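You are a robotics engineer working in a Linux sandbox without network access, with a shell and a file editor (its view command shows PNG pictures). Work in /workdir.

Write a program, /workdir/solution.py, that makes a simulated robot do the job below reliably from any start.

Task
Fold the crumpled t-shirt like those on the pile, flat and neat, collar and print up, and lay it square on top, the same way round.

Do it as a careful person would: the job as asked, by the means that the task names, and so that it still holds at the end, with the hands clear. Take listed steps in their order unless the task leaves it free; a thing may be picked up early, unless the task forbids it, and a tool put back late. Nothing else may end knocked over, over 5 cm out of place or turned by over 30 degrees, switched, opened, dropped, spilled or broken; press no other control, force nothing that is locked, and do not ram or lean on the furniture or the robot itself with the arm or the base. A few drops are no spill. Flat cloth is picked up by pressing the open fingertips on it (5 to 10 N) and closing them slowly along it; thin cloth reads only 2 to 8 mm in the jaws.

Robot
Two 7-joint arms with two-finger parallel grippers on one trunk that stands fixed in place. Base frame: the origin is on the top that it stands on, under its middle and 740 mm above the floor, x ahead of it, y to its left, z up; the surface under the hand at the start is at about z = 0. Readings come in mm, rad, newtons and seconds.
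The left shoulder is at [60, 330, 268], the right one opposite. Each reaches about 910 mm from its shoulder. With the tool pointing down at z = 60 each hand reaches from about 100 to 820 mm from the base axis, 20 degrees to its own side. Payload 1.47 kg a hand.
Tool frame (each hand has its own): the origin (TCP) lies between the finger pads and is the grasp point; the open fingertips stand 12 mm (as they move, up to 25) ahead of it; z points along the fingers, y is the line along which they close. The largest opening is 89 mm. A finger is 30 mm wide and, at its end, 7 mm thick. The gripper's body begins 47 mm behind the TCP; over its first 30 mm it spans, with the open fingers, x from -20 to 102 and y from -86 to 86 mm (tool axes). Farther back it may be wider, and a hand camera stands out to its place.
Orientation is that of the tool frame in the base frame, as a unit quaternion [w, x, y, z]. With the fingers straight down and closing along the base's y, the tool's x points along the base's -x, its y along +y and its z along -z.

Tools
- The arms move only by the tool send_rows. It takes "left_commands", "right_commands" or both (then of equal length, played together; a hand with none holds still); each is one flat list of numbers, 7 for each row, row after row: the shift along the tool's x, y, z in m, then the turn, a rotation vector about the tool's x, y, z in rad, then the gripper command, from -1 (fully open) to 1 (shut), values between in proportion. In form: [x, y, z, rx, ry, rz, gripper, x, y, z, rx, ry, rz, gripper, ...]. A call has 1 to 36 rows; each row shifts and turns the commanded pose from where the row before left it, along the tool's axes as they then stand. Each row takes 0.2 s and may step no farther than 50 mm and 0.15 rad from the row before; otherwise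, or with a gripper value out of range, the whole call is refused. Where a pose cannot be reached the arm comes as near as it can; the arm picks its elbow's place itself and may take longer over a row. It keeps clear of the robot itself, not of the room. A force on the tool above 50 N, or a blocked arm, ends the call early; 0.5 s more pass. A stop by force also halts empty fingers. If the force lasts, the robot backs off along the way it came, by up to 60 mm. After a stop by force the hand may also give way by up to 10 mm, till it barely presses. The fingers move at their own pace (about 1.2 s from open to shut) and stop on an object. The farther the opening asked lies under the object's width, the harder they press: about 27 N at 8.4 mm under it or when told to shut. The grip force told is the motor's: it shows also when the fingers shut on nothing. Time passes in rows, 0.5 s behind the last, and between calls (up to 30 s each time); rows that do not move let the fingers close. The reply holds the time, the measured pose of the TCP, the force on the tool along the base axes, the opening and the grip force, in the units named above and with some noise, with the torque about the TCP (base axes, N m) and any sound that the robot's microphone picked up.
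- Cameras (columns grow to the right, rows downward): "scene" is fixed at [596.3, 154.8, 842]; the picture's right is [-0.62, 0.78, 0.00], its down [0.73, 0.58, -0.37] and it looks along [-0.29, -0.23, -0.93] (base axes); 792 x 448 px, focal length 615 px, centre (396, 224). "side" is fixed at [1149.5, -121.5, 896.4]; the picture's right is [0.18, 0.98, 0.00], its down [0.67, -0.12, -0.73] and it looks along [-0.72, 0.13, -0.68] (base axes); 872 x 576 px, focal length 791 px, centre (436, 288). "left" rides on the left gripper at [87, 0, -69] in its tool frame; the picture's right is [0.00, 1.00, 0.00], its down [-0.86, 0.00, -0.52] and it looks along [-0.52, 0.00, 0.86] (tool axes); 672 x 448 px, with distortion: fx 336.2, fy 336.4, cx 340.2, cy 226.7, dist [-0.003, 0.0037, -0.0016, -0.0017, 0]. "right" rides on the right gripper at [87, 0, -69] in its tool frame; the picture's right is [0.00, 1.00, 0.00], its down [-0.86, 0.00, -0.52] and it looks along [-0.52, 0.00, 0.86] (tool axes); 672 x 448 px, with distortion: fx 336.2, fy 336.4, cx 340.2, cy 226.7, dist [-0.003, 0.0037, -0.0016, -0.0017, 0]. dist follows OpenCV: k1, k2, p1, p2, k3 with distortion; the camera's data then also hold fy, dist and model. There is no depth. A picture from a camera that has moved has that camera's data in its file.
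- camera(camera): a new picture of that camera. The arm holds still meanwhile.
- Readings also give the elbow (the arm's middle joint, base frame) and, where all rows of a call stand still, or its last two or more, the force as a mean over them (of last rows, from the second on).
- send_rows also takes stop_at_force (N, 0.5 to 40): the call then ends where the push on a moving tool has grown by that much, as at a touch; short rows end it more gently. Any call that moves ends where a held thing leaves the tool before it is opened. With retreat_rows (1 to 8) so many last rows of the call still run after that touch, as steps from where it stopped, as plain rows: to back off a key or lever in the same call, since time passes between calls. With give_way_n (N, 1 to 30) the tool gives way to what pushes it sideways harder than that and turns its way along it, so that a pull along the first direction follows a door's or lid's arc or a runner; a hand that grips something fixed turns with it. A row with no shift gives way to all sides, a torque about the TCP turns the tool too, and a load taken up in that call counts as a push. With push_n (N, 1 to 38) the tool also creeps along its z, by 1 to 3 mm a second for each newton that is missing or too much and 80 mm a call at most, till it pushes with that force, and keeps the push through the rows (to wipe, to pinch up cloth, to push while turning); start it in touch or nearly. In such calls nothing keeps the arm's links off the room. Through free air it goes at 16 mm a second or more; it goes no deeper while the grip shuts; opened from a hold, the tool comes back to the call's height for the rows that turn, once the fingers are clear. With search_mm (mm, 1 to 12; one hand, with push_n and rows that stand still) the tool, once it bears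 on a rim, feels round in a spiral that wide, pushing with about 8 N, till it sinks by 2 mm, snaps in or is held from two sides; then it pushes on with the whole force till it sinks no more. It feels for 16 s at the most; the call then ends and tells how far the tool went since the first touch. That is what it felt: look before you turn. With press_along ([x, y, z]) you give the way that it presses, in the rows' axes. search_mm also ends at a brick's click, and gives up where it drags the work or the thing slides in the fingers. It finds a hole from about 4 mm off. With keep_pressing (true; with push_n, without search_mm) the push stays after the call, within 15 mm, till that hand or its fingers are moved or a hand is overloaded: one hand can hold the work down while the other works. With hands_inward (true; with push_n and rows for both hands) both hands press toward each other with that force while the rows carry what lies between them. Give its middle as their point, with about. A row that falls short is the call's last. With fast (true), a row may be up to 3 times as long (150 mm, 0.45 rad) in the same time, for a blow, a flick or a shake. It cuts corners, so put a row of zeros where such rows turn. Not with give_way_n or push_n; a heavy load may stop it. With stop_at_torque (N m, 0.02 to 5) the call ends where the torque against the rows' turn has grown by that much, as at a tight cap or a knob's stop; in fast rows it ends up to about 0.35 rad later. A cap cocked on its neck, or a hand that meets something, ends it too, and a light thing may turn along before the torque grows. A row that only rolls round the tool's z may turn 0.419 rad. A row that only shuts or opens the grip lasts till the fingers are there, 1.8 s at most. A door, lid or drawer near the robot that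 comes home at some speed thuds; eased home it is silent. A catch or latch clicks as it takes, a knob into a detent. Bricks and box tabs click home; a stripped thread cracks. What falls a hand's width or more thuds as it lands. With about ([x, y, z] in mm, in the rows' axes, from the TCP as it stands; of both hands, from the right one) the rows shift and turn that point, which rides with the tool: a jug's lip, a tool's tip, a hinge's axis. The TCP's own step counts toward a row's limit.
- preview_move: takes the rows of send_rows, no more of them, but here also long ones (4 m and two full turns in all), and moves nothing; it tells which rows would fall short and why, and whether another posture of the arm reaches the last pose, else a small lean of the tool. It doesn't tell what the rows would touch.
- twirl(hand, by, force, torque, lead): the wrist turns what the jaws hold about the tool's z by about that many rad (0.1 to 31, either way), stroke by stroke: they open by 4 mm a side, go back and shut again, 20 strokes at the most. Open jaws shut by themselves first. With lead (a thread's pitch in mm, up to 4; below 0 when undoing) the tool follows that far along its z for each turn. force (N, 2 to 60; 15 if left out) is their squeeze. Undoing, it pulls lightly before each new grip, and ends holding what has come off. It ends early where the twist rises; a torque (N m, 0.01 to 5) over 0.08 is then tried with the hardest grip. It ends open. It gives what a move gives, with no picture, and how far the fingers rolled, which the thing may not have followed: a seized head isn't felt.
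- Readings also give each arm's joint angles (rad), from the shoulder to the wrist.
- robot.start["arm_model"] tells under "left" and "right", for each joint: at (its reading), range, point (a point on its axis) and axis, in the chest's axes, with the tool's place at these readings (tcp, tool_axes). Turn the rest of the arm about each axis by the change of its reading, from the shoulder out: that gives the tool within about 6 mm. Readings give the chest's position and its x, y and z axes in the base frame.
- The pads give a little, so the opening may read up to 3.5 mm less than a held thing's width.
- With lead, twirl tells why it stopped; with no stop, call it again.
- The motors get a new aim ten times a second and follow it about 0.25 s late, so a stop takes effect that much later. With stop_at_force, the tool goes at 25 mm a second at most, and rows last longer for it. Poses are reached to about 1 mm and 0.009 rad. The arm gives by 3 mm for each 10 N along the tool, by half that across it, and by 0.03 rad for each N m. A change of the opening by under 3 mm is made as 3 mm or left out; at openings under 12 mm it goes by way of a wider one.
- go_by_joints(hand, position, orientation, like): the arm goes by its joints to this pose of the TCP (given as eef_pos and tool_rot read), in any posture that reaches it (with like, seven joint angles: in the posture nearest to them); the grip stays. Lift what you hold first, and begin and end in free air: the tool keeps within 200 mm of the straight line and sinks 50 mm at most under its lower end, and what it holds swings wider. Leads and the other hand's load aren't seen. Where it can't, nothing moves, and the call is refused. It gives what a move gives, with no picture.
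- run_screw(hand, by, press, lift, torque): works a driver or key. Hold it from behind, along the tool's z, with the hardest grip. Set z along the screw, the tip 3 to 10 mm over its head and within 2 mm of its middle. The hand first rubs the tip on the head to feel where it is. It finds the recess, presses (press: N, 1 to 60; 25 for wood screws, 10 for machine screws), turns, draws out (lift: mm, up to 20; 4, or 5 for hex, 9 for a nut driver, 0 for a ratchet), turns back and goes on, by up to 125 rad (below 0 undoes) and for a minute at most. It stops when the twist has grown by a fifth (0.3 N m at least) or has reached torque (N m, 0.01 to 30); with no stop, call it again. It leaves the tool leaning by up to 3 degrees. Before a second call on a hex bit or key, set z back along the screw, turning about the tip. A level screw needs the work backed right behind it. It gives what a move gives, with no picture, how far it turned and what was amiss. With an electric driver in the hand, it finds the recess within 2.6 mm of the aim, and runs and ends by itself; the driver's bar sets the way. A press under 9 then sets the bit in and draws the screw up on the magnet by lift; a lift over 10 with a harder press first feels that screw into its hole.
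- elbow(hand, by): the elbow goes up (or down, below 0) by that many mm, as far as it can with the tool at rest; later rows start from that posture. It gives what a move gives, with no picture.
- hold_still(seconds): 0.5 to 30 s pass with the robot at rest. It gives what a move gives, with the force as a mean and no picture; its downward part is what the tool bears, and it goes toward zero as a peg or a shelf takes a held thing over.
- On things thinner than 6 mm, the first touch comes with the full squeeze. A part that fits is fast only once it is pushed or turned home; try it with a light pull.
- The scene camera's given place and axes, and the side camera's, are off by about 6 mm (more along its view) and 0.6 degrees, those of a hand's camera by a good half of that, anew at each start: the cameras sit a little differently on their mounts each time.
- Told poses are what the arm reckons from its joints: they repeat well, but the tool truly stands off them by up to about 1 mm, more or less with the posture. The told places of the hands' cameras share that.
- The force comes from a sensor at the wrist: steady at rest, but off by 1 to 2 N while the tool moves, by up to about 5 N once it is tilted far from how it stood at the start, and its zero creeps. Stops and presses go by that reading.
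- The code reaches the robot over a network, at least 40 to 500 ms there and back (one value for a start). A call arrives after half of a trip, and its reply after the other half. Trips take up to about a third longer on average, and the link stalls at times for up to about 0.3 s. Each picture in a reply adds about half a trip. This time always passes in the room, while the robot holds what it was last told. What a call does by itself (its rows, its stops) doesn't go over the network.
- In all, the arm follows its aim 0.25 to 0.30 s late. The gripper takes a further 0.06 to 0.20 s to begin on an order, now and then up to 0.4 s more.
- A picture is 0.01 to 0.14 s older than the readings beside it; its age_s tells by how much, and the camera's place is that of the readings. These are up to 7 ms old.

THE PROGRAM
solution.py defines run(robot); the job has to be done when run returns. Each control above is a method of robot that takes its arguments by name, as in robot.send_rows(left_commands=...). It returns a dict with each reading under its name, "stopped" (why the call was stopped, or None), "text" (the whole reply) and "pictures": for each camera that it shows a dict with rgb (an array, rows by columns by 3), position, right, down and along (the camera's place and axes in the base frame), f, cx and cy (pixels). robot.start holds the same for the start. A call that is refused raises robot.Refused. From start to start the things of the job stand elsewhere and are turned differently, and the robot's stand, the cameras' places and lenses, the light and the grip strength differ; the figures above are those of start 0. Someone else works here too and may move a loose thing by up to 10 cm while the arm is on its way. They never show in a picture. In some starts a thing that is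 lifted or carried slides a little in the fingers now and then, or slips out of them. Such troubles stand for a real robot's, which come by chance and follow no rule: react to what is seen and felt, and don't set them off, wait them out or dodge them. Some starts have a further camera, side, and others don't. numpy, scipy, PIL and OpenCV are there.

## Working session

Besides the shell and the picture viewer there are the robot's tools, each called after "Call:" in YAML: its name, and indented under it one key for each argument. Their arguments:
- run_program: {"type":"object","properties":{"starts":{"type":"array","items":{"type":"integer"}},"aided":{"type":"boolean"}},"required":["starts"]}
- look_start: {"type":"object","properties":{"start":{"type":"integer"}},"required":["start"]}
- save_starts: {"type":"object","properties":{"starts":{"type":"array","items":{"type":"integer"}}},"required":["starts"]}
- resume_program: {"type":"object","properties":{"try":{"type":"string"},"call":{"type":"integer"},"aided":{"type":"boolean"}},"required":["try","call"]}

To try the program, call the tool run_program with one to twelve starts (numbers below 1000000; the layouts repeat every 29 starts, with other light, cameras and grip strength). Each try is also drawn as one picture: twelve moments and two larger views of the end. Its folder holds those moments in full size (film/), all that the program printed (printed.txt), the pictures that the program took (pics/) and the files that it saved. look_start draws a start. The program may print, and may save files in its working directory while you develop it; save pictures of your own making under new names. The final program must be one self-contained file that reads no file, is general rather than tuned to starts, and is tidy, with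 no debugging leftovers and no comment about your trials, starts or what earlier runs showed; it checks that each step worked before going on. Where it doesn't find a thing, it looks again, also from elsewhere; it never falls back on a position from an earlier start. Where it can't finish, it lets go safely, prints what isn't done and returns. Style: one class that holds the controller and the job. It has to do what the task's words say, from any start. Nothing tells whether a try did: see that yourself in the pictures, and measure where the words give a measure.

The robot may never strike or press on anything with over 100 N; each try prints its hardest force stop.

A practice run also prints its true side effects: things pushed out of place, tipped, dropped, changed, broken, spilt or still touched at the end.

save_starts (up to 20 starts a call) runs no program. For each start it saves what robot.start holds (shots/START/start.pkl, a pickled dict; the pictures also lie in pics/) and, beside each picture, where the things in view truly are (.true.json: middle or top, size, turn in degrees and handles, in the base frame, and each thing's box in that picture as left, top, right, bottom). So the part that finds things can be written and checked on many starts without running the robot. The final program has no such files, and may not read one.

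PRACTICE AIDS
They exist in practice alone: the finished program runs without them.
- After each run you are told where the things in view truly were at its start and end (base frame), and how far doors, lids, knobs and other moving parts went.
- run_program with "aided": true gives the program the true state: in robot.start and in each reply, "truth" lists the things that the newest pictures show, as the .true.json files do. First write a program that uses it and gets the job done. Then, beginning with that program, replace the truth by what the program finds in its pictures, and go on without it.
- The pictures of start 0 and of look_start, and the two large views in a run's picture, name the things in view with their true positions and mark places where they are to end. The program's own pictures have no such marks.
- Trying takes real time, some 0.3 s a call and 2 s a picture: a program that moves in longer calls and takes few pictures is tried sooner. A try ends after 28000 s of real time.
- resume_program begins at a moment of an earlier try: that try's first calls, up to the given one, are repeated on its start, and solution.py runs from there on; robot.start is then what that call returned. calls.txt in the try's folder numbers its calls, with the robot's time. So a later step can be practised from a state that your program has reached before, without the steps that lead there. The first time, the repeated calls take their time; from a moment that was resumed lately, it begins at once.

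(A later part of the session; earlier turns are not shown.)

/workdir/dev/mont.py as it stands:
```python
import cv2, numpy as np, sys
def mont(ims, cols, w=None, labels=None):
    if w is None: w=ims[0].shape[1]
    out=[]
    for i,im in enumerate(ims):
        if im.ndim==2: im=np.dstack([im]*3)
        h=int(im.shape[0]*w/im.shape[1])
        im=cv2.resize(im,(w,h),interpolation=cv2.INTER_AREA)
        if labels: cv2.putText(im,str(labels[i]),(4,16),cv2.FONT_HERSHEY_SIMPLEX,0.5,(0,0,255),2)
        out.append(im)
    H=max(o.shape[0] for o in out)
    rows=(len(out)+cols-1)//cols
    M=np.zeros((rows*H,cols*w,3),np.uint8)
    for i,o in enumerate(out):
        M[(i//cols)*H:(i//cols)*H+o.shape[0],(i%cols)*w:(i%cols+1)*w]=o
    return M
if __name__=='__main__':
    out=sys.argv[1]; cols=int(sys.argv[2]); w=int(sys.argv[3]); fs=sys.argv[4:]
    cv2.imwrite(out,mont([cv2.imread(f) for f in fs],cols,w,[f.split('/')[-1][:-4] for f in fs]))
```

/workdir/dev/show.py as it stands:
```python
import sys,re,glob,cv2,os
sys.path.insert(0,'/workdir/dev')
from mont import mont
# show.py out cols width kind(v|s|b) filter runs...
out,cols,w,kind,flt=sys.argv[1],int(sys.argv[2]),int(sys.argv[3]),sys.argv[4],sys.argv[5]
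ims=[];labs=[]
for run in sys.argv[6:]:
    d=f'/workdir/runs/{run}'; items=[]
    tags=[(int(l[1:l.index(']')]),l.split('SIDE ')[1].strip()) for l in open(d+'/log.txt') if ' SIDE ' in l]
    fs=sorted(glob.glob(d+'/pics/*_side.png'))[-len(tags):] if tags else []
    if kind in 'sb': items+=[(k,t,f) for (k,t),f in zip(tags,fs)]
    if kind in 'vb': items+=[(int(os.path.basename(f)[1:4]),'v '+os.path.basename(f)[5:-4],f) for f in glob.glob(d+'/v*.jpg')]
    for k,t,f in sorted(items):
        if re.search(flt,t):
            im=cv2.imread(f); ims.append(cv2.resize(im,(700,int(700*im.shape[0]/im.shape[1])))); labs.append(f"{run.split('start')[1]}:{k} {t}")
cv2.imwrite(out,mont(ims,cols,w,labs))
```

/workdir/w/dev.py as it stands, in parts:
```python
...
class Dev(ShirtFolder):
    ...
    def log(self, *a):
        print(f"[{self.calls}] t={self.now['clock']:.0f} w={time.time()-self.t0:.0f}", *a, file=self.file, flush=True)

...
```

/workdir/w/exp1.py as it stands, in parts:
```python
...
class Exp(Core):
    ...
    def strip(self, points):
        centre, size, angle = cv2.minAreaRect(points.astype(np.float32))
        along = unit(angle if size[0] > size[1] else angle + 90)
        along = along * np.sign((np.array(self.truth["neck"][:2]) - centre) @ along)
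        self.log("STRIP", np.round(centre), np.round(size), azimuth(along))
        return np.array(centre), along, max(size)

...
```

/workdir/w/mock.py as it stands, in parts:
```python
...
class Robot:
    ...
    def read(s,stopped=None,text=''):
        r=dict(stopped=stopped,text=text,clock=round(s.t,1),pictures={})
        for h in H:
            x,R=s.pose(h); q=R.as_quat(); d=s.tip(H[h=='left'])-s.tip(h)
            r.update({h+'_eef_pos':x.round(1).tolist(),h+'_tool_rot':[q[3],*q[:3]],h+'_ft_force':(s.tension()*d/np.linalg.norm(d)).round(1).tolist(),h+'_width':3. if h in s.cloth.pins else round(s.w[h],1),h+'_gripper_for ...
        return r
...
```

View /tmp/a.png

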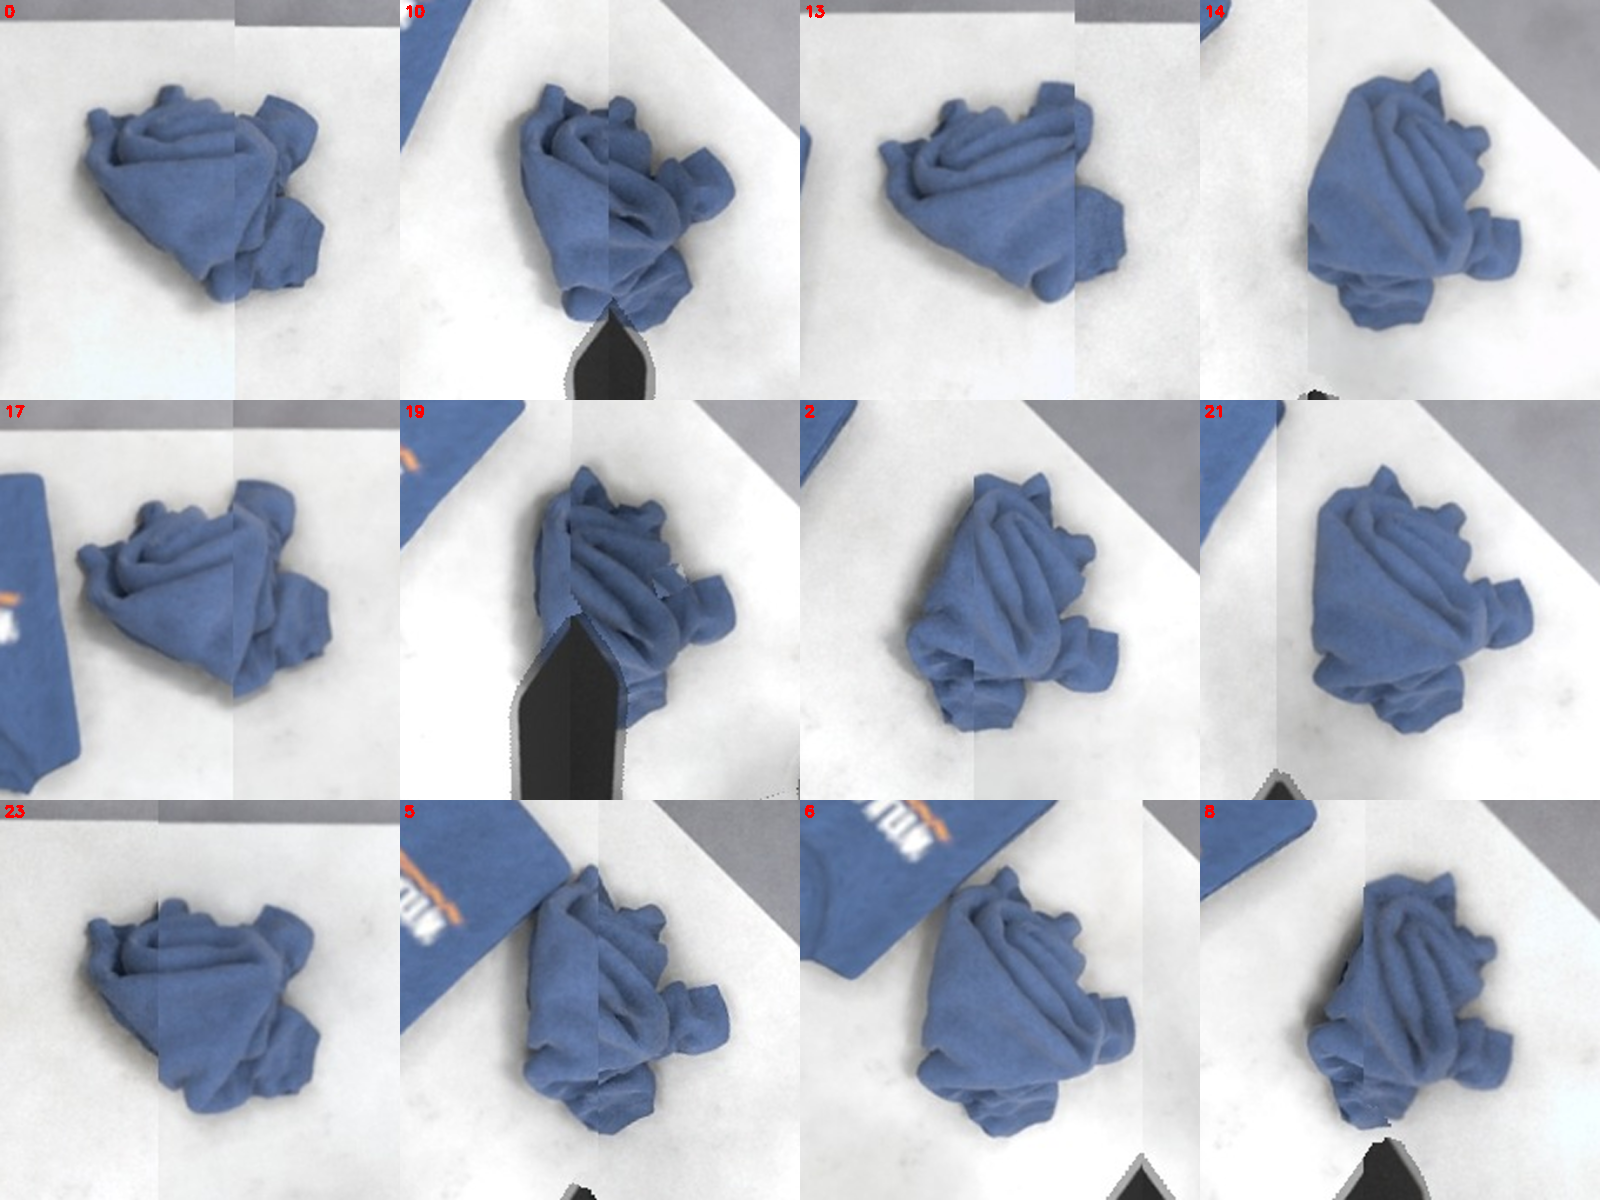

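```bash
cd /workdir; python3 - <<'E'
import re
L=open('runs/015_start23/log.txt').read().split('\n')
pt=pw=0
for l in L:
    m=re.match(r'\[(\d+)\] t=(\d+) w=(\d+) (.*)',l)
    if not m: continue
    t,w=int(m[2]),int(m[3]); s=m[4].strip()
    if s.startswith('truth'): continue
    s=re.sub(r' q=\[.*?\]','',s); s=re.sub(r' F=\[.*?\]','',s)
    if s.startswith(('send','go_b')): print(m[1],t,'dt',t-pt,'dw',w-pw,s[:150]); pt,pw=t,w
    elif s.startswith(('==','PLAN','STRETCH','SIZE','SQUARED','PINCH')): print('    ',s[:150])
E
```

```text
     ===== survey
1 4 dt 4 dw 5 go_b  |l [389, 229, 520, -17, 34, -10] w=88.7 |r [367, -137, 351, 180, 0, 0] w=88.7
2 7 dt 3 dw 4 go_b  |l [390, 229, 520, -17, 34, -10] w=88.7 |r [389, -229, 520, 17, 34, 11] w=88.7
     ===== lay_out
     ===== open_out
5 13 dt 6 dw 23 send  |l [538, -62, 48, -39, 0, 0] w=58.0 |r [378, -416, 471, -15, 30, -8] w=88.7
6 15 dt 2 dw 73 send  |l [536, -60, 47, -39, 0, 0] w=8.5 |r [379, -416, 471, -15, 30, -8] w=88.7
     PLAN [0.7, [(450, -204), '140.0deg']]
7 20 dt 5 dw 139 send  |l [473, -221, 609, -53, 33, -44] w=7.9 |r [379, -416, 470, -15, 30, -8] w=88.7
8 24 dt 4 dw 95 send  |l [147, 53, 158, -73, 0, 0] w=7.9 |r [379, -416, 470, -15, 30, -8] w=88.7
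9 26 dt 2 dw 42 send  |l [147, 52, 158, -73, 0, 0] w=7.9 |r [276, -183, 369, 34, 26, 17] w=88.7
     PINCH {'r': (251, -99)} [131.8] {}
11 30 dt 4 dw 87 send  |l [147, 52, 158, -73, 0, 0] w=7.9 |r [251, -101, 16, 132, 0, 0] w=41.6
12 39 dt 9 dw 195 send  |l [147, 52, 158, -73, 0, 0] w=7.9 |r [251, -99, 4, 132, 0, 0] w=4.3
13 40 dt 1 dw 38 send  |l [147, 52, 158, -73, 0, 0] w=70.0 |r [251, -99, 4, 132, 0, 0] w=4.3
     PLAN [0.2, [(210, -24), '-60.0deg']]
14 47 dt 7 dw 150 send  |l [379, 415, 471, 15, 30, 8] w=70.0 |r [195, 5, 797, 68, 22, 55] w=4.0
15 52 dt 5 dw 82 send  |l [379, 415, 471, 15, 30, 8] w=70.0 |r [410, -367, 350, -6, 0, 0] w=4.0
16 55 dt 3 dw 42 send  |l [230, -38, 370, -65, 13, -28] w=88.7 |r [410, -367, 349, -7, 0, 0] w=4.0
     PINCH {'l': (225, -1)} [-74.2] {}
18 58 dt 3 dw 39 send  |l [225, -2, 16, -74, 0, 0] w=41.6 |r [410, -367, 350, -6, 0, 0] w=4.0
19 62 dt 4 dw 73 send  |l [227, -4, 4, -74, 0, -1] w=4.0 |r [410, -367, 350, -6, 0, 0] w=4.0
20 66 dt 4 dw 70 send  |l [420, 249, 558, -12, 7, -1] w=3.6 |r [421, -253, 560, 12, 7, 1] w=4.0
21 72 dt 6 dw 74 send stopped in row 5 (right hand): the force on the tool changed by as muc |l [421, 362, 558, -13, 6, 0] w=4.0 |r [421, -365, 557, 12, 6, 0] w=4.3
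     STRETCH 726.9
     PLAN [5.1, [(168, 12), '-172.0deg']]
     PLAN [75.3, [(798, -84), '-32.0deg']]
22 75 dt 3 dw 42 send  |l [643, 440, 531, -5, 29, 6] w=4.0 |r [743, -270, 531, 20, 42, 3] w=4.3
24 78 dt 3 dw 37 send  |l [385, 404, 270, -4, 0, 0] w=4.0 |r [487, -304, 269, 20, 0, 0] w=4.3
25 79 dt 1 dw 37 send  |l [354, 259, 111, -4, 0, 0] w=3.6 |r [416, -174, 109, 20, 0, 0] w=4.0
26 81 dt 2 dw 29 send  |l [354, 259, 111, -4, 0, 0] w=59.6 |r [416, -174, 110, 20, 0, 0] w=4.0
27 82 dt 1 dw 18 send  |l [354, 258, 200, -4, 0, 0] w=59.6 |r [416, -174, 110, 20, 0, 0] w=4.0
28 84 dt 2 dw 34 send  |l [476, 114, 435, -27, 27, -14] w=88.4 |r [416, -174, 110, 20, 0, 0] w=4.0
     PINCH {'l': (596, 199)} [-152.8] {}
30 88 dt 4 dw 58 send  |l [596, 197, 16, 27, 0, 0] w=41.6 |r [416, -174, 110, 20, 0, 0] w=4.0
31 96 dt 8 dw 154 send  |l [598, 197, 3, 27, 0, 0] w=4.0 |r [416, -174, 110, 20, 0, 0] w=4.0
32 101 dt 5 dw 82 send  |l [422, 199, 557, -20, 8, -3] w=3.6 |r [422, -199, 559, 20, 8, 3] w=4.0
33 107 dt 6 dw 78 send stopped in row 6 (left hand): the force on the tool changed by as much |l [422, 327, 556, -20, 5, -1] w=3.2 |r [421, -326, 558, 20, 5, 1] w=4.3
     STRETCH 653.6
     PLAN [4.6, [(192, 0), '180.0deg']]
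     PLAN [7.3, [(786, 0), '26.0deg']]
34 110 dt 3 dw 43 send  |l [723, 319, 530, -20, 38, -1] w=3.2 |r [721, -322, 530, 20, 38, 0] w=4.3
36 112 dt 2 dw 41 send  |l [461, 320, 270, -20, 0, 0] w=3.2 |r [463, -321, 269, 20, 0, 0] w=4.3
37 114 dt 2 dw 31 send  |l [411, 197, 110, -20, 0, 0] w=3.2 |r [412, -197, 110, 20, 0, 0] w=4.0
38 116 dt 2 dw 31 send  |l [412, 197, 111, -20, 0, 0] w=59.6 |r [411, -197, 110, 21, 0, 0] w=4.0
39 117 dt 1 dw 20 send  |l [413, 197, 201, -20, 0, 0] w=59.6 |r [411, -197, 110, 21, 0, 0] w=4.0
40 119 dt 2 dw 31 send  |l [507, 52, 435, -32, 26, -17] w=88.4 |r [411, -197, 110, 21, 0, 0] w=4.0
42 121 dt 2 dw 32 send  |l [507, 52, 435, -32, 26, -17] w=88.4 |r [411, -197, 110, 20, 0, 0] w=59.6
43 123 dt 2 dw 3 send  |l [507, 52, 435, -32, 26, -17] w=88.4 |r [412, -197, 200, 20, 0, 0] w=59.9
     PINCH {'l': (693, 207), 'r': (685, -196)} [{'l': -130.1, 'r': 136.1}] {}
44 127 dt 4 dw 21 send  |l [693, 208, 16, 50, 0, 0] w=41.6 |r [684, -196, 15, -44, 0, 0] w=41.9
45 135 dt 8 dw 147 send  |l [695, 207, 3, 50, 0, 0] w=5.9 |r [687, -195, 3, -44, 0, 0] w=2.3
46 139 dt 4 dw 68 send  |l [419, 185, 554, -22, 8, -3] w=5.2 |r [420, -184, 555, 22, 8, 3] w=2.3
47 141 dt 2 dw 25 send stopped in row 2 (right hand): the force on the tool changed by as muc |l [419, 214, 555, -22, 7, -3] w=5.2 |r [420, -213, 555, 22, 7, 3] w=2.9
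     STRETCH 426.5
     PLAN [34.4, [(480, -126), '14.0deg']]
48 145 dt 4 dw 39 send  |l [683, 139, 694, -8, 60, -18] w=5.2 |r [782, -266, 696, 36, 76, 7] w=2.9
50 149 dt 4 dw 51 send  |l [334, 52, 365, -8, 46, 12] w=5.2 |r [434, -350, 364, 36, 42, 12] w=2.3
53 152 dt 3 dw 53 send  |l [144, 0, 33, -8, 0, 0] w=5.2 |r [245, -397, 32, 36, -16, 6] w=2.3
54 155 dt 3 dw 23 send  |l [143, 1, 31, -8, 0, 0] w=49.7 |r [245, -397, 32, 36, -16, 6] w=50.4
55 156 dt 1 dw 15 send  |l [144, 2, 122, -8, 0, 0] w=49.7 |r [245, -397, 122, 36, -15, 6] w=50.4
     ===== halve
56 159 dt 3 dw 9 send  |l [417, 86, 434, -34, 25, -17] w=88.4 |r [401, -283, 434, 8, 30, 4] w=88.7
     PLAN [0.1, [(408, -96), '22.0deg']]
     PINCH {'l': (344, 70), 'r': (439, -321)} [103.7, {'l': (220, 65), 'r': (385, -343)}] {'opening': 42}
59 163 dt 4 dw 12 send  |l [344, 67, 16, -76, 0, 0] w=42.5 |r [440, -321, 16, -77, 0, 0] w=41.6
60 172 dt 9 dw 138 send  |l [345, 67, 3, -76, 1, 0] w=3.6 |r [442, -321, 3, -76, 0, 0] w=3.2
61 174 dt 2 dw 30 send  |l [346, 68, 197, -76, -1, 0] w=3.6 |r [441, -320, 196, -76, 0, 0] w=2.9
62 176 dt 2 dw 31 send stopped in row 3 (right hand): the force on the tool changed by as muc |l [338, 100, 197, -76, 0, 0] w=3.6 |r [449, -353, 196, -76, 0, 0] w=2.9
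     STRETCH 467.2
63 179 dt 3 dw 49 send  |l [567, 218, 374, -68, 0, 0] w=3.6 |r [741, -211, 373, -68, 22, 4] w=2.9
65 183 dt 4 dw 67 send  |l [222, 64, 18, -68, 26, 10] w=3.6 |r [385, -343, 16, -68, 11, 11] w=2.9
66 185 dt 2 dw 19 send  |l [222, 64, 18, -68, 26, 10] w=33.7 |r [385, -344, 16, -68, 11, 11] w=33.7
67 186 dt 1 dw 13 send  |l [193, 53, 108, -68, 26, 10] w=33.7 |r [357, -354, 105, -68, 10, 11] w=33.7
     ===== tuck
68 190 dt 4 dw 3 send  |l [345, 119, 435, -36, 25, -18] w=88.7 |r [329, -264, 436, 14, 30, 8] w=88.4
     SQUARED [[(405, -94), '21.5deg'], -115.9]
     PLAN [1.1, [(384, -48), '-138.0deg']]
     PLAN [0.3, [(348, -66), '122.0deg']]
     PLAN [1.0, [(372, -42), '-138.0deg']]
     PLAN [1.0, [(384, -60), '122.0deg']]
     PINCH {'l': (515, 103), 'r': (261, 3)} [21.5, {'l': (161, 24), 'r': (306, -208)}] {'opening': 62, 'force': 8, 'thickness': 12}
71 195 dt 5 dw 14 send  |l [515, 102, 22, -159, 0, 0] w=61.9 |r [260, 3, 22, 21, 0, 0] w=62.5
72 201 dt 6 dw 95 send  |l [517, 100, 4, -159, 1, -1] w=5.2 |r [262, 5, 6, 22, 0, 0] w=7.2
73 202 dt 1 dw 33 send  |l [542, 35, 193, -158, 0, 0] w=4.3 |r [286, -61, 197, 21, 0, 0] w=7.2
74 204 dt 2 dw 24 send stopped in row 1 (left hand): the force on the tool changed by as much |l [549, 37, 193, -159, 0, 0] w=4.3 |r [277, -65, 195, 21, 0, 0] w=7.2
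     STRETCH 290.7
75 209 dt 5 dw 98 send  |l [159, 30, 515, -57, 0, 0] w=4.3 |r [310, -213, 514, 123, 0, 0] w=6.8
77 216 dt 7 dw 139 send  |l [161, 26, 27, -57, 24, 15] w=4.3 |r [308, -207, 19, 123, -2, 2] w=6.5
79 217 dt 1 dw 32 send  |l [161, 26, 27, -57, 24, 15] w=34.4 |r [307, -208, 18, 123, -2, 2] w=33.7
80 219 dt 2 dw 27 send  |l [135, 9, 118, -57, 24, 15] w=34.4 |r [281, -224, 107, 123, -2, 2] w=33.7
     ===== stack
81 223 dt 4 dw 6 send  |l [259, 165, 436, -39, 24, -19] w=88.4 |r [296, -219, 436, 25, 23, 11] w=88.7
     SQUARED [[(358, -58), '120.9deg'], -115.6]
84 226 dt 3 dw 9 send  |l [381, 391, 435, 11, 30, 6] w=88.4 |r [296, -219, 436, 26, 23, 11] w=88.7
     PINCH {'l': (483, -91), 'r': (308, -195)} [{'l': 210.9, 'r': 210.9}, {'l': (639, 489), 'r': (601, 289)}] {'opening': 64, 'force': 8, 'thickness': 22}
86 230 dt 4 dw 12 send  |l [482, -92, 33, 31, 0, 0] w=63.5 |r [307, -195, 32, 31, 0, 0] w=63.5
87 237 dt 7 dw 198 send  |l [483, -93, 9, 31, 0, 0] w=4.9 |r [309, -195, 10, 31, 0, 0] w=8.5
88 238 dt 1 dw 63 send  |l [431, -6, 196, 31, 0, 0] w=4.3 |r [256, -109, 197, 31, 0, 0] w=7.2
89 243 dt 5 dw 121 send  |l [311, 555, 386, 79, 0, 0] w=4.3 |r [270, 349, 386, 79, 8, 27] w=6.8
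91 248 dt 5 dw 83 send  |l [640, 490, 65, 80, -19, 8] w=4.3 |r [602, 291, 71, 80, 7, 45] w=6.8
93 249 dt 1 dw 23 send  |l [640, 490, 66, 80, -19, 7] w=34.4 |r [603, 289, 72, 80, 8, 45] w=34.0
94 251 dt 2 dw 23 send  |l [669, 484, 156, 80, -9, 10] w=34.4 |r [632, 284, 161, 80, 12, 50] w=34.0
     SIZE [-115.6, 220.0, 148.3, 125.5]
     ===== inspect
95 254 dt 3 dw 7 send  |l [391, 518, 435, 29, 27, 15] w=88.7 |r [417, 177, 435, 55, 18, 26] w=88.7
96 256 dt 2 dw 3 go_b  |l [391, 518, 435, 29, 27, 15] w=88.7 |r [390, -229, 520, 17, 34, 11] w=88.7
97 259 dt 3 dw 2 send  |l [391, 518, 435, 29, 27, 15] w=88.7 |r [418, 178, 434, 55, 18, 26] w=88.7
```

```bash
cd /workdir; python3 dev/show.py /tmp/a.png 4 470 b 'stack|inspect|tuck' 015_start23 015_start14; nproc; free -g | head -2
```

```text
2
               total        used        free      shared  buff/cache   available
Mem:               3           0           3           0           0           3
```

View /tmp/a.png

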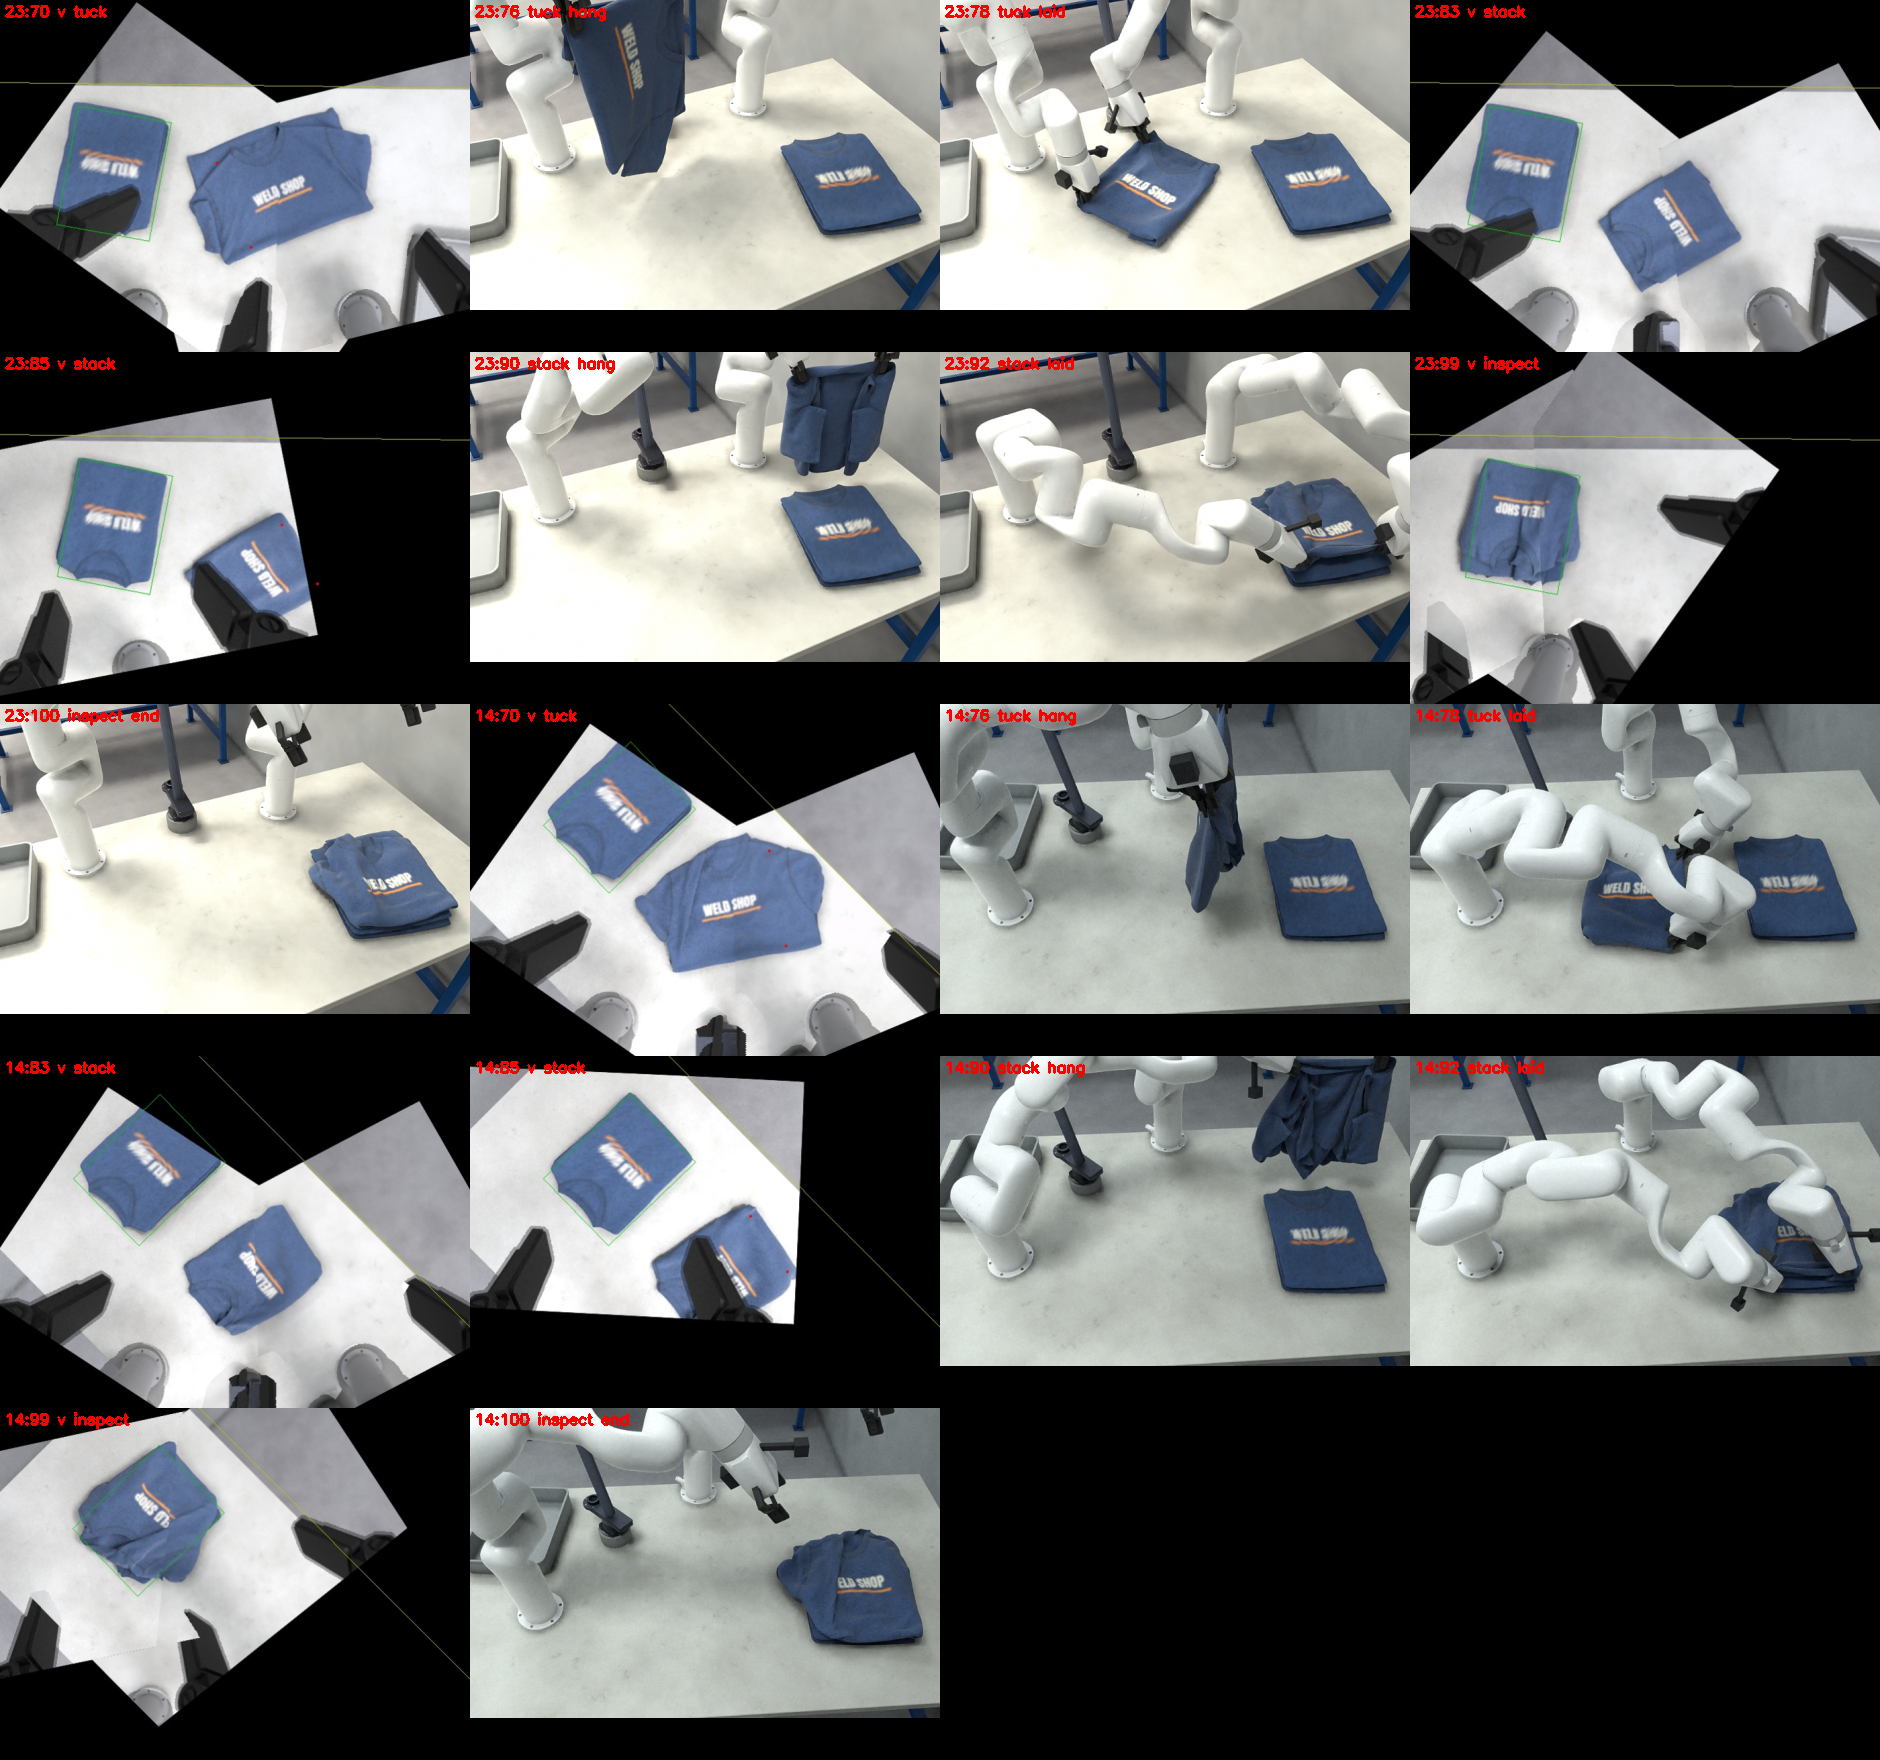

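```bash
cd /workdir; cat > /tmp/l.py <<'E'
import re,sys
L=open(f'/workdir/runs/{sys.argv[1]}/log.txt').read().split('\n'); a,b=int(sys.argv[2]),int(sys.argv[3]); q=len(sys.argv)>4
for l in L:
    m=re.match(r'\[(\d+)\] t=(\d+) w=(\d+) (.*)',l)
    if not m or not a<=int(m[1])<=b: continue
    s=m[4].strip()
    if s.startswith('variant'): continue
    if s.startswith('truth'): s=s[:s.index('{')]
    if not q: s=re.sub(r' q=\[.*?\]','',s); s=re.sub(r' F=\[.*?\]','',s)
    print(m[1],'t',m[2],s[:330 if q else 190].replace(', ',','))
E
python3 /tmp/l.py 015_start0 13 19; echo; python3 /tmp/l.py 015_start17 13 18; echo;  python3 /tmp/l.py 015_start19 13 30; python3 dev/show.py /tmp/a.png 6 320 v 'open_out' 015_start23 015_start14 015_start2 015_start17 015_start19
```

```text
13 t 40 send  |l [691,141,161,-17,0,0] w=70.1 |r [587,-41,5,73,0,0] w=6.4
13 t 40 PLAN [0.3,[(624,42),'-84.0deg']]
14 t 47 send  |l [378,415,470,15,30,8] w=70.1 |r [622,70,795,36,76,54] w=6.1
15 t 51 send  |l [378,414,470,15,30,8] w=70.1 |r [667,-353,347,-2,6,0] w=6.1
16 t 54 send  |l [556,-20,372,-35,25,-18] w=88.8 |r [667,-353,347,-2,6,0] w=6.1
17 t 54 truth [[672,-81,2],[684,-157,24],[651,-356,336],[672,-28,9]] [612,-331,79] 
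17 t 54 CORNER [(693,-56),-92.9]
17 t 54 PINCH {'l': (693,-56)} [-92.9] {}
18 t 58 send  |l [694,-58,26,-93,-2,-38] w=41.6 |r [667,-353,347,-2,6,0] w=6.1
19 t 64 send  |l [696,-58,11,-93,-2,-38] w=4.0 |r [667,-353,348,-2,6,0] w=6.1

13 t 36 send  |l [681,147,160,-16,0,0] w=70.4 |r [613,-22,6,73,0,0] w=7.2
13 t 36 PLAN [0.6,[(624,42),'-84.0deg']]
14 t 43 send  |l [379,417,468,15,30,8] w=70.4 |r [621,73,794,36,75,54] w=6.4
15 t 46 send  |l [379,417,468,15,30,7] w=70.4 |r [665,-357,351,-2,6,0] w=6.4
16 t 50 send  |l [557,-19,368,-35,25,-18] w=88.8 |r [666,-357,351,-2,6,0] w=6.4
17 t 50 truth [[749,-22,10],[681,-135,23],[646,-352,333],[646,-49,3]] [613,-344,85] 
17 t 50 CORNER [(738,-70),-98.0]
17 t 50 PINCH {'l': (738,-70)} [-98.0] {}
18 t 53 send  |l [738,-69,23,-58,16,-25] w=42.0 |r [666,-356,351,-2,6,0] w=6.4

13 t 40 send  |l [293,232,158,-22,0,0] w=69.7 |r [324,-77,6,87,0,0] w=4.9
13 t 40 PLAN [2.5,[(240,132),'-80.0deg']]
14 t 46 send  |l [380,415,470,15,30,8] w=69.7 |r [235,161,796,70,23,65] w=4.3
15 t 50 send  |l [380,415,470,15,30,8] w=69.7 |r [309,-261,349,15,0,0] w=4.1
16 t 53 send  |l [208,97,370,-57,17,-26] w=88.8 |r [309,-261,350,15,0,0] w=4.1
17 t 53 truth [[289,206,6],[262,-93,10],[305,-272,327],[303,-61,1]] [401,-292,121] 
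17 t 53 CORNER [(286,170),-99.1]
17 t 53 PINCH {'l': (286,170)} [-99.1] {}
18 t 57 send  |l [286,169,19,-99,1,8] w=42.1 |r [309,-261,350,15,0,0] w=4.1
19 t 62 send  |l [288,168,5,-99,1,8] w=5.1 |r [309,-261,350,15,0,0] w=4.1
20 t 66 send  |l [419,261,557,-11,6,-1] w=4.9 |r [419,-260,561,11,7,1] w=4.1
21 t 71 send stopped in row 5 (left hand): the force on the tool changed by as much |l [419,363,556,-11,5,0] w=4.9 |r [419,-362,556,11,5,0] w=4.1
21 t 71 STRETCH 724.3
21 t 71 PLAN [126.1,[(204,210),'-178.0deg']]
21 t 71 PLAN [39.9,[(684,288),'0.0deg']]
22 t 74 send  |l [153,644,531,-11,0,0] w=4.9 |r [155,-69,529,11,0,0] w=4.1
23 t 74 truth [[121,640,531],[204,377,240],[152,-72,504],[218,370,139]] [189,46,312] 
23 t 74 SIDE open_out hang
24 t 78 send  |l [414,644,269,-11,0,0] w=4.9 |r [414,-70,271,11,0,0] w=4.1
25 t 79 send  |l [463,506,110,-11,0,0] w=4.9 |r [464,70,110,11,0,0] w=4.1
26 t 81 send  |l [463,506,110,-11,0,0] w=59.7 |r [464,69,109,11,0,0] w=4.1
27 t 83 send  |l [463,506,200,-11,0,0] w=59.7 |r [464,69,109,11,0,0] w=4.1
28 t 85 send  |l [316,284,437,-10,17,-4] w=88.3 |r [464,69,109,11,0,0] w=4.1
29 t 85 truth [[460,488,48],[381,381,41],[463,54,88],[282,365,31]] [436,63,2] 
29 t 85 CORNER [(463,515),-6.3]
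29 t 85 CORNER [(477,514),41.8]
29 t 85 CORNER [(471,516),-18.7]
29 t 85 PINCH {'l': (463,515)} [-6.3] {}
30 t 89 send  |l [463,514,16,-7,0,0] w=42.1 |r [464,69,109,11,0,0] w=4.1
```

View /tmp/a.png

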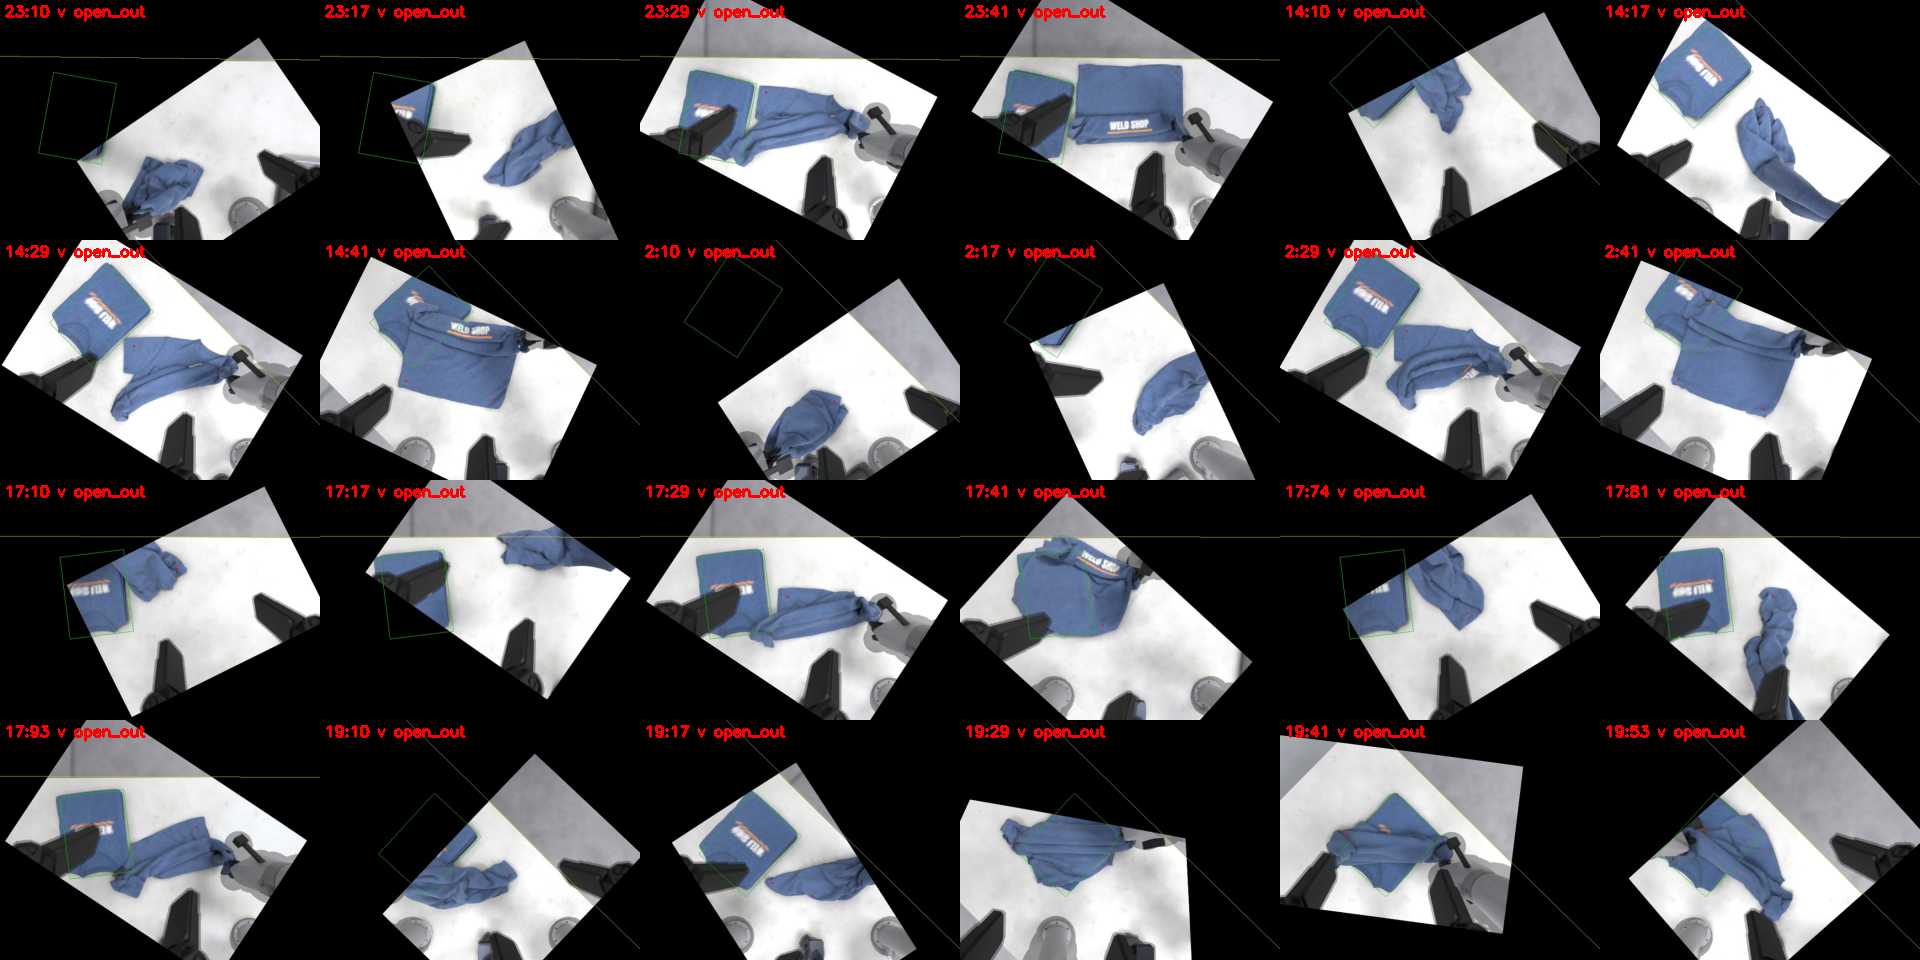

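```bash
cd /workdir; for f in runs/015_start*/log.txt; do echo $f; grep -A1 -E " GAP " $f | grep -v '^--' | sed -E 's/ q=\[[^]]*\]//g; s/ F=\[[^]]*\]//g; s/, /,/g; s/ w=[0-9]+ +/ /' | cut -c1-200; done 2>&1 | head -90; grep -h -E "blocked|passed its" runs/015_start*/log.txt | grep send | sed -E 's/, /,/g' | cut -c1-330
```

```text
runs/015_start0/log.txt
[54] t=160 GAP 6
[55] t=162 send  |l [192,45,111,-68,26,10] w=33.6 |r [357,-361,106,-68,10,11] w=34.4
[55] t=162 GAP 20
[56] t=165 send  |l [345,116,435,-37,25,-19] w=88.8 |r [330,-269,436,13,30,7] w=88.8
[64] t=187 GAP -34
[65] t=194 send  |l [162,21,27,-58,24,14] w=4.8 |r [308,-212,17,122,-2,2] w=6.7
[67] t=196 GAP -59
[68] t=198 send  |l [137,5,117,-58,24,14] w=33.9 |r [282,-228,106,122,-2,2] w=33.6
[68] t=198 GAP -35
[69] t=202 send  |l [260,162,437,-39,24,-19] w=88.8 |r [295,-218,436,25,23,11] w=88.8
runs/015_start10/log.txt
[31] t=95 GAP -82
[32] t=98 send  |l [471,-27,113,-21,19,-7] w=4.5 |r [516,52,159,-17,-1,0] w=5.9
[39] t=104 GAP -33
[40] t=105 send  |l [463,-23,157,-22,16,-4] w=4.5 |r [505,27,236,-11,0,-1] w=88.8
runs/015_start13/log.txt
[36] t=92 GAP -10
[37] t=93 send  |l [502,-124,210,-161,-15,-10] w=88.8 |r [395,-202,194,21,-9,-1] w=4.0
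[37] t=93 GAP 2
[38] t=102 send  |l [379,411,471,14,30,9] w=88.8 |r [426,-149,772,27,52,26] w=4.0
[84] t=229 GAP 3
[85] t=231 send  |l [193,53,110,-68,26,10] w=34.1 |r [356,-352,106,-69,10,11] w=34.1
[85] t=231 GAP 19
[86] t=234 send  |l [347,121,435,-36,25,-18] w=88.4 |r [329,-264,435,14,30,7] w=88.8
[94] t=256 GAP -33
[95] t=262 send  |l [158,28,27,-56,24,15] w=3.6 |r [301,-202,18,124,-2,1] w=7.2
[97] t=264 GAP -58
[98] t=266 send  |l [134,12,118,-56,24,15] w=33.5 |r [275,-218,108,124,-3,1] w=34.1
[98] t=266 GAP -35
[99] t=270 send  |l [260,162,435,-40,23,-20] w=88.8 |r [294,-216,434,26,22,11] w=88.8
[106] t=289 GAP -4
[107] t=294 send  |l [210,618,454,-10,0,0] w=6.0 |r [169,413,452,-10,6,42] w=4.4
runs/015_start14/log.txt
runs/015_start17/log.txt
[95] t=268 GAP 16
[96] t=271 send  |l [421,168,557,-24,9,-4] w=4.0 |r [421,-170,561,24,9,4] w=3.6
runs/015_start19/log.txt
runs/015_start2/log.txt
[54] t=177 GAP 16
[55] t=185 send  |l [499,212,19,-94,8,-26] w=1.5 |r [176,107,20,-50,9,-26] w=3.2
runs/015_start21/log.txt
[13] t=41 GAP 12
[14] t=47 send  |l [379,416,470,15,30,8] w=69.4 |r [325,137,795,61,34,60] w=4.8
[43] t=146 GAP -15
[44] t=151 send  |l [424,166,557,-24,9,-3] w=4.1 |r [419,-171,559,25,9,4] w=4.8
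runs/015_start23/log.txt
[66] t=185 GAP 4
[67] t=186 send  |l [193,53,108,-68,26,10] w=33.7 |r [357,-354,105,-68,10,11] w=33.7
[76] t=209 GAP -34
[77] t=216 send  |l [161,26,27,-57,24,15] w=4.3 |r [308,-207,19,123,-2,2] w=6.5
[79] t=217 GAP -57
[80] t=219 send  |l [135,9,118,-57,24,15] w=34.4 |r [281,-224,107,123,-2,2] w=33.7
[80] t=219 GAP -34
[81] t=223 send  |l [259,165,436,-39,24,-19] w=88.4 |r [296,-219,436,25,23,11] w=88.7
runs/015_start5/log.txt
[74] t=181 GAP -23
[75] t=182 send  |l [339,-134,288,-98,17,-15] w=88.8 |r [424,-177,109,27,0,0] w=4.0
[75] t=182 GAP -47
[76] t=183 send  |l [339,-134,289,-98,17,-15] w=88.8 |r [424,-177,109,27,0,0] w=4.0
[134] t=334 GAP 18
[135] t=340 send  |l [185,-57,84,47,8,25] w=3.6 |r [508,-174,71,96,8,26] w=2.8
runs/015_start6/log.txt
[31] t=98 GAP -18
[32] t=104 send stopped in row 23 (left hand): the held thing left the tool; the comma |l [419,172,557,-24,9,-4] w=0.0 |r [421,-171,561,24,9,4] w=3.6
[78] t=215 GAP -23
[79] t=216 send stopped in row 2 (left hand): the arm was blocked; the commanded pose  |l [339,192,127,-71,0,0] w=4.0 |r [382,82,269,11,25,7] w=88.8
runs/015_start8/log.txt
[42] t=134 GAP -50
[43] t=136 send  |l [510,-72,123,15,1,-1] w=3.6 |r [513,-161,124,54,0,1] w=3.2
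[49] t=143 GAP -24
[50] t=144 send  |l [511,-73,134,15,1,-2] w=3.6 |r [511,-161,135,53,0,1] w=88.9
[50] t=144 GAP -23
[51] t=145 send  |l [511,-77,141,16,2,-3] w=3.6 |r [509,-162,147,53,-1,1] w=88.9
[55] t=148 GAP -24
[56] t=149 send  |l [510,-79,198,15,2,0] w=3.6 |r [504,-171,201,49,1,0] w=88.9
[56] t=149 GAP -21
[57] t=156 send  |l [509,-156,802,-47,58,-63] w=3.6 |r [378,-415,471,-15,30,-8] w=88.9
[81] t=223 GAP -5
[82] t=227 send stopped in row 14 (left hand): the force on the tool passed its limit  |l [412,98,480,-19,1,-2] w=3.2 |r [398,-166,483,25,0,2] w=2.9
[36] t=102 w=2073      send stopped in row 1 (left hand): the arm was blocked (arm near the other  |l [470,-24,127,-21,17,-7] w=4.5 F=[0.4,0.3,0.0] q=[-1.8,-0.2,2.5,2.2,-0.0,0.5,0.4] |r [504,24,225,-11,0,0] w=5.9 F=[0.3,-0.1,-0.2] q=[0.3,0.4,0.5,1.6,-0.2,1.3,1.0]
[33] t=89 w=1595      send stopped in row 19 (left hand): the force on the tool passed its limit  |l [497,-124,116,-161,-16,-9] w=42.0 F=[0.6,1.5,1.1] q=[0.4,0.8,0.4,1.2,0.0,1.3,-2.1] |r [399,-202,91,21,-6,0] w=4.0 F=[-1.2,-2.2,0.0] q=[0.4,-0.1,-0.1,2.5,0.0,0.9,-0.1]
[79] t=216 w=3639      send stopped in row 2 (left hand): the arm was blocked; the commanded pose  |l [339,192,127,-71,0,0] w=4.0 F=[0.0,0.1,-0.3] q=[0.5,-0.4,-0.1,2.7,-0.0,0.9,-0.7] |r [382,82,269,11,25,7] w=88.8 F=[0.0,0.0,0.0] q=[-0.5,-0.8,1.3,2.1,0.6,0.9,0.3]
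[52] t=146 w=2387      send stopped in row 3 (left hand): the force on the tool passed its limit a |l [512,-79,154,15,2,0] w=3.6 F=[-1.3,1.6,-2.0] q=[0.4,0.5,0.5,1.5,-0.3,1.1,1.2] |r [504,-169,173,49,0,0] w=88.9 F=[1.5,-1.1,0.6] q=[0.9,0.0,-0.5,2.1,0.0,1.0,-0.5]
[82] t=227 w=3728      send stopped in row 14 (left hand): the force on the tool passed its limit  |l [412,98,480,-19,1,-2] w=3.2 F=[0.7,-6.4,-1.9] q=[0.1,-0.1,0.4,1.3,0.0,1.9,0.2] |r [398,-166,483,25,0,2] w=2.9 F=[-0.7,7.2,0.8] q=[0.7,-0.2,-0.3,1.4,-0.0,1.9,0.0]
```

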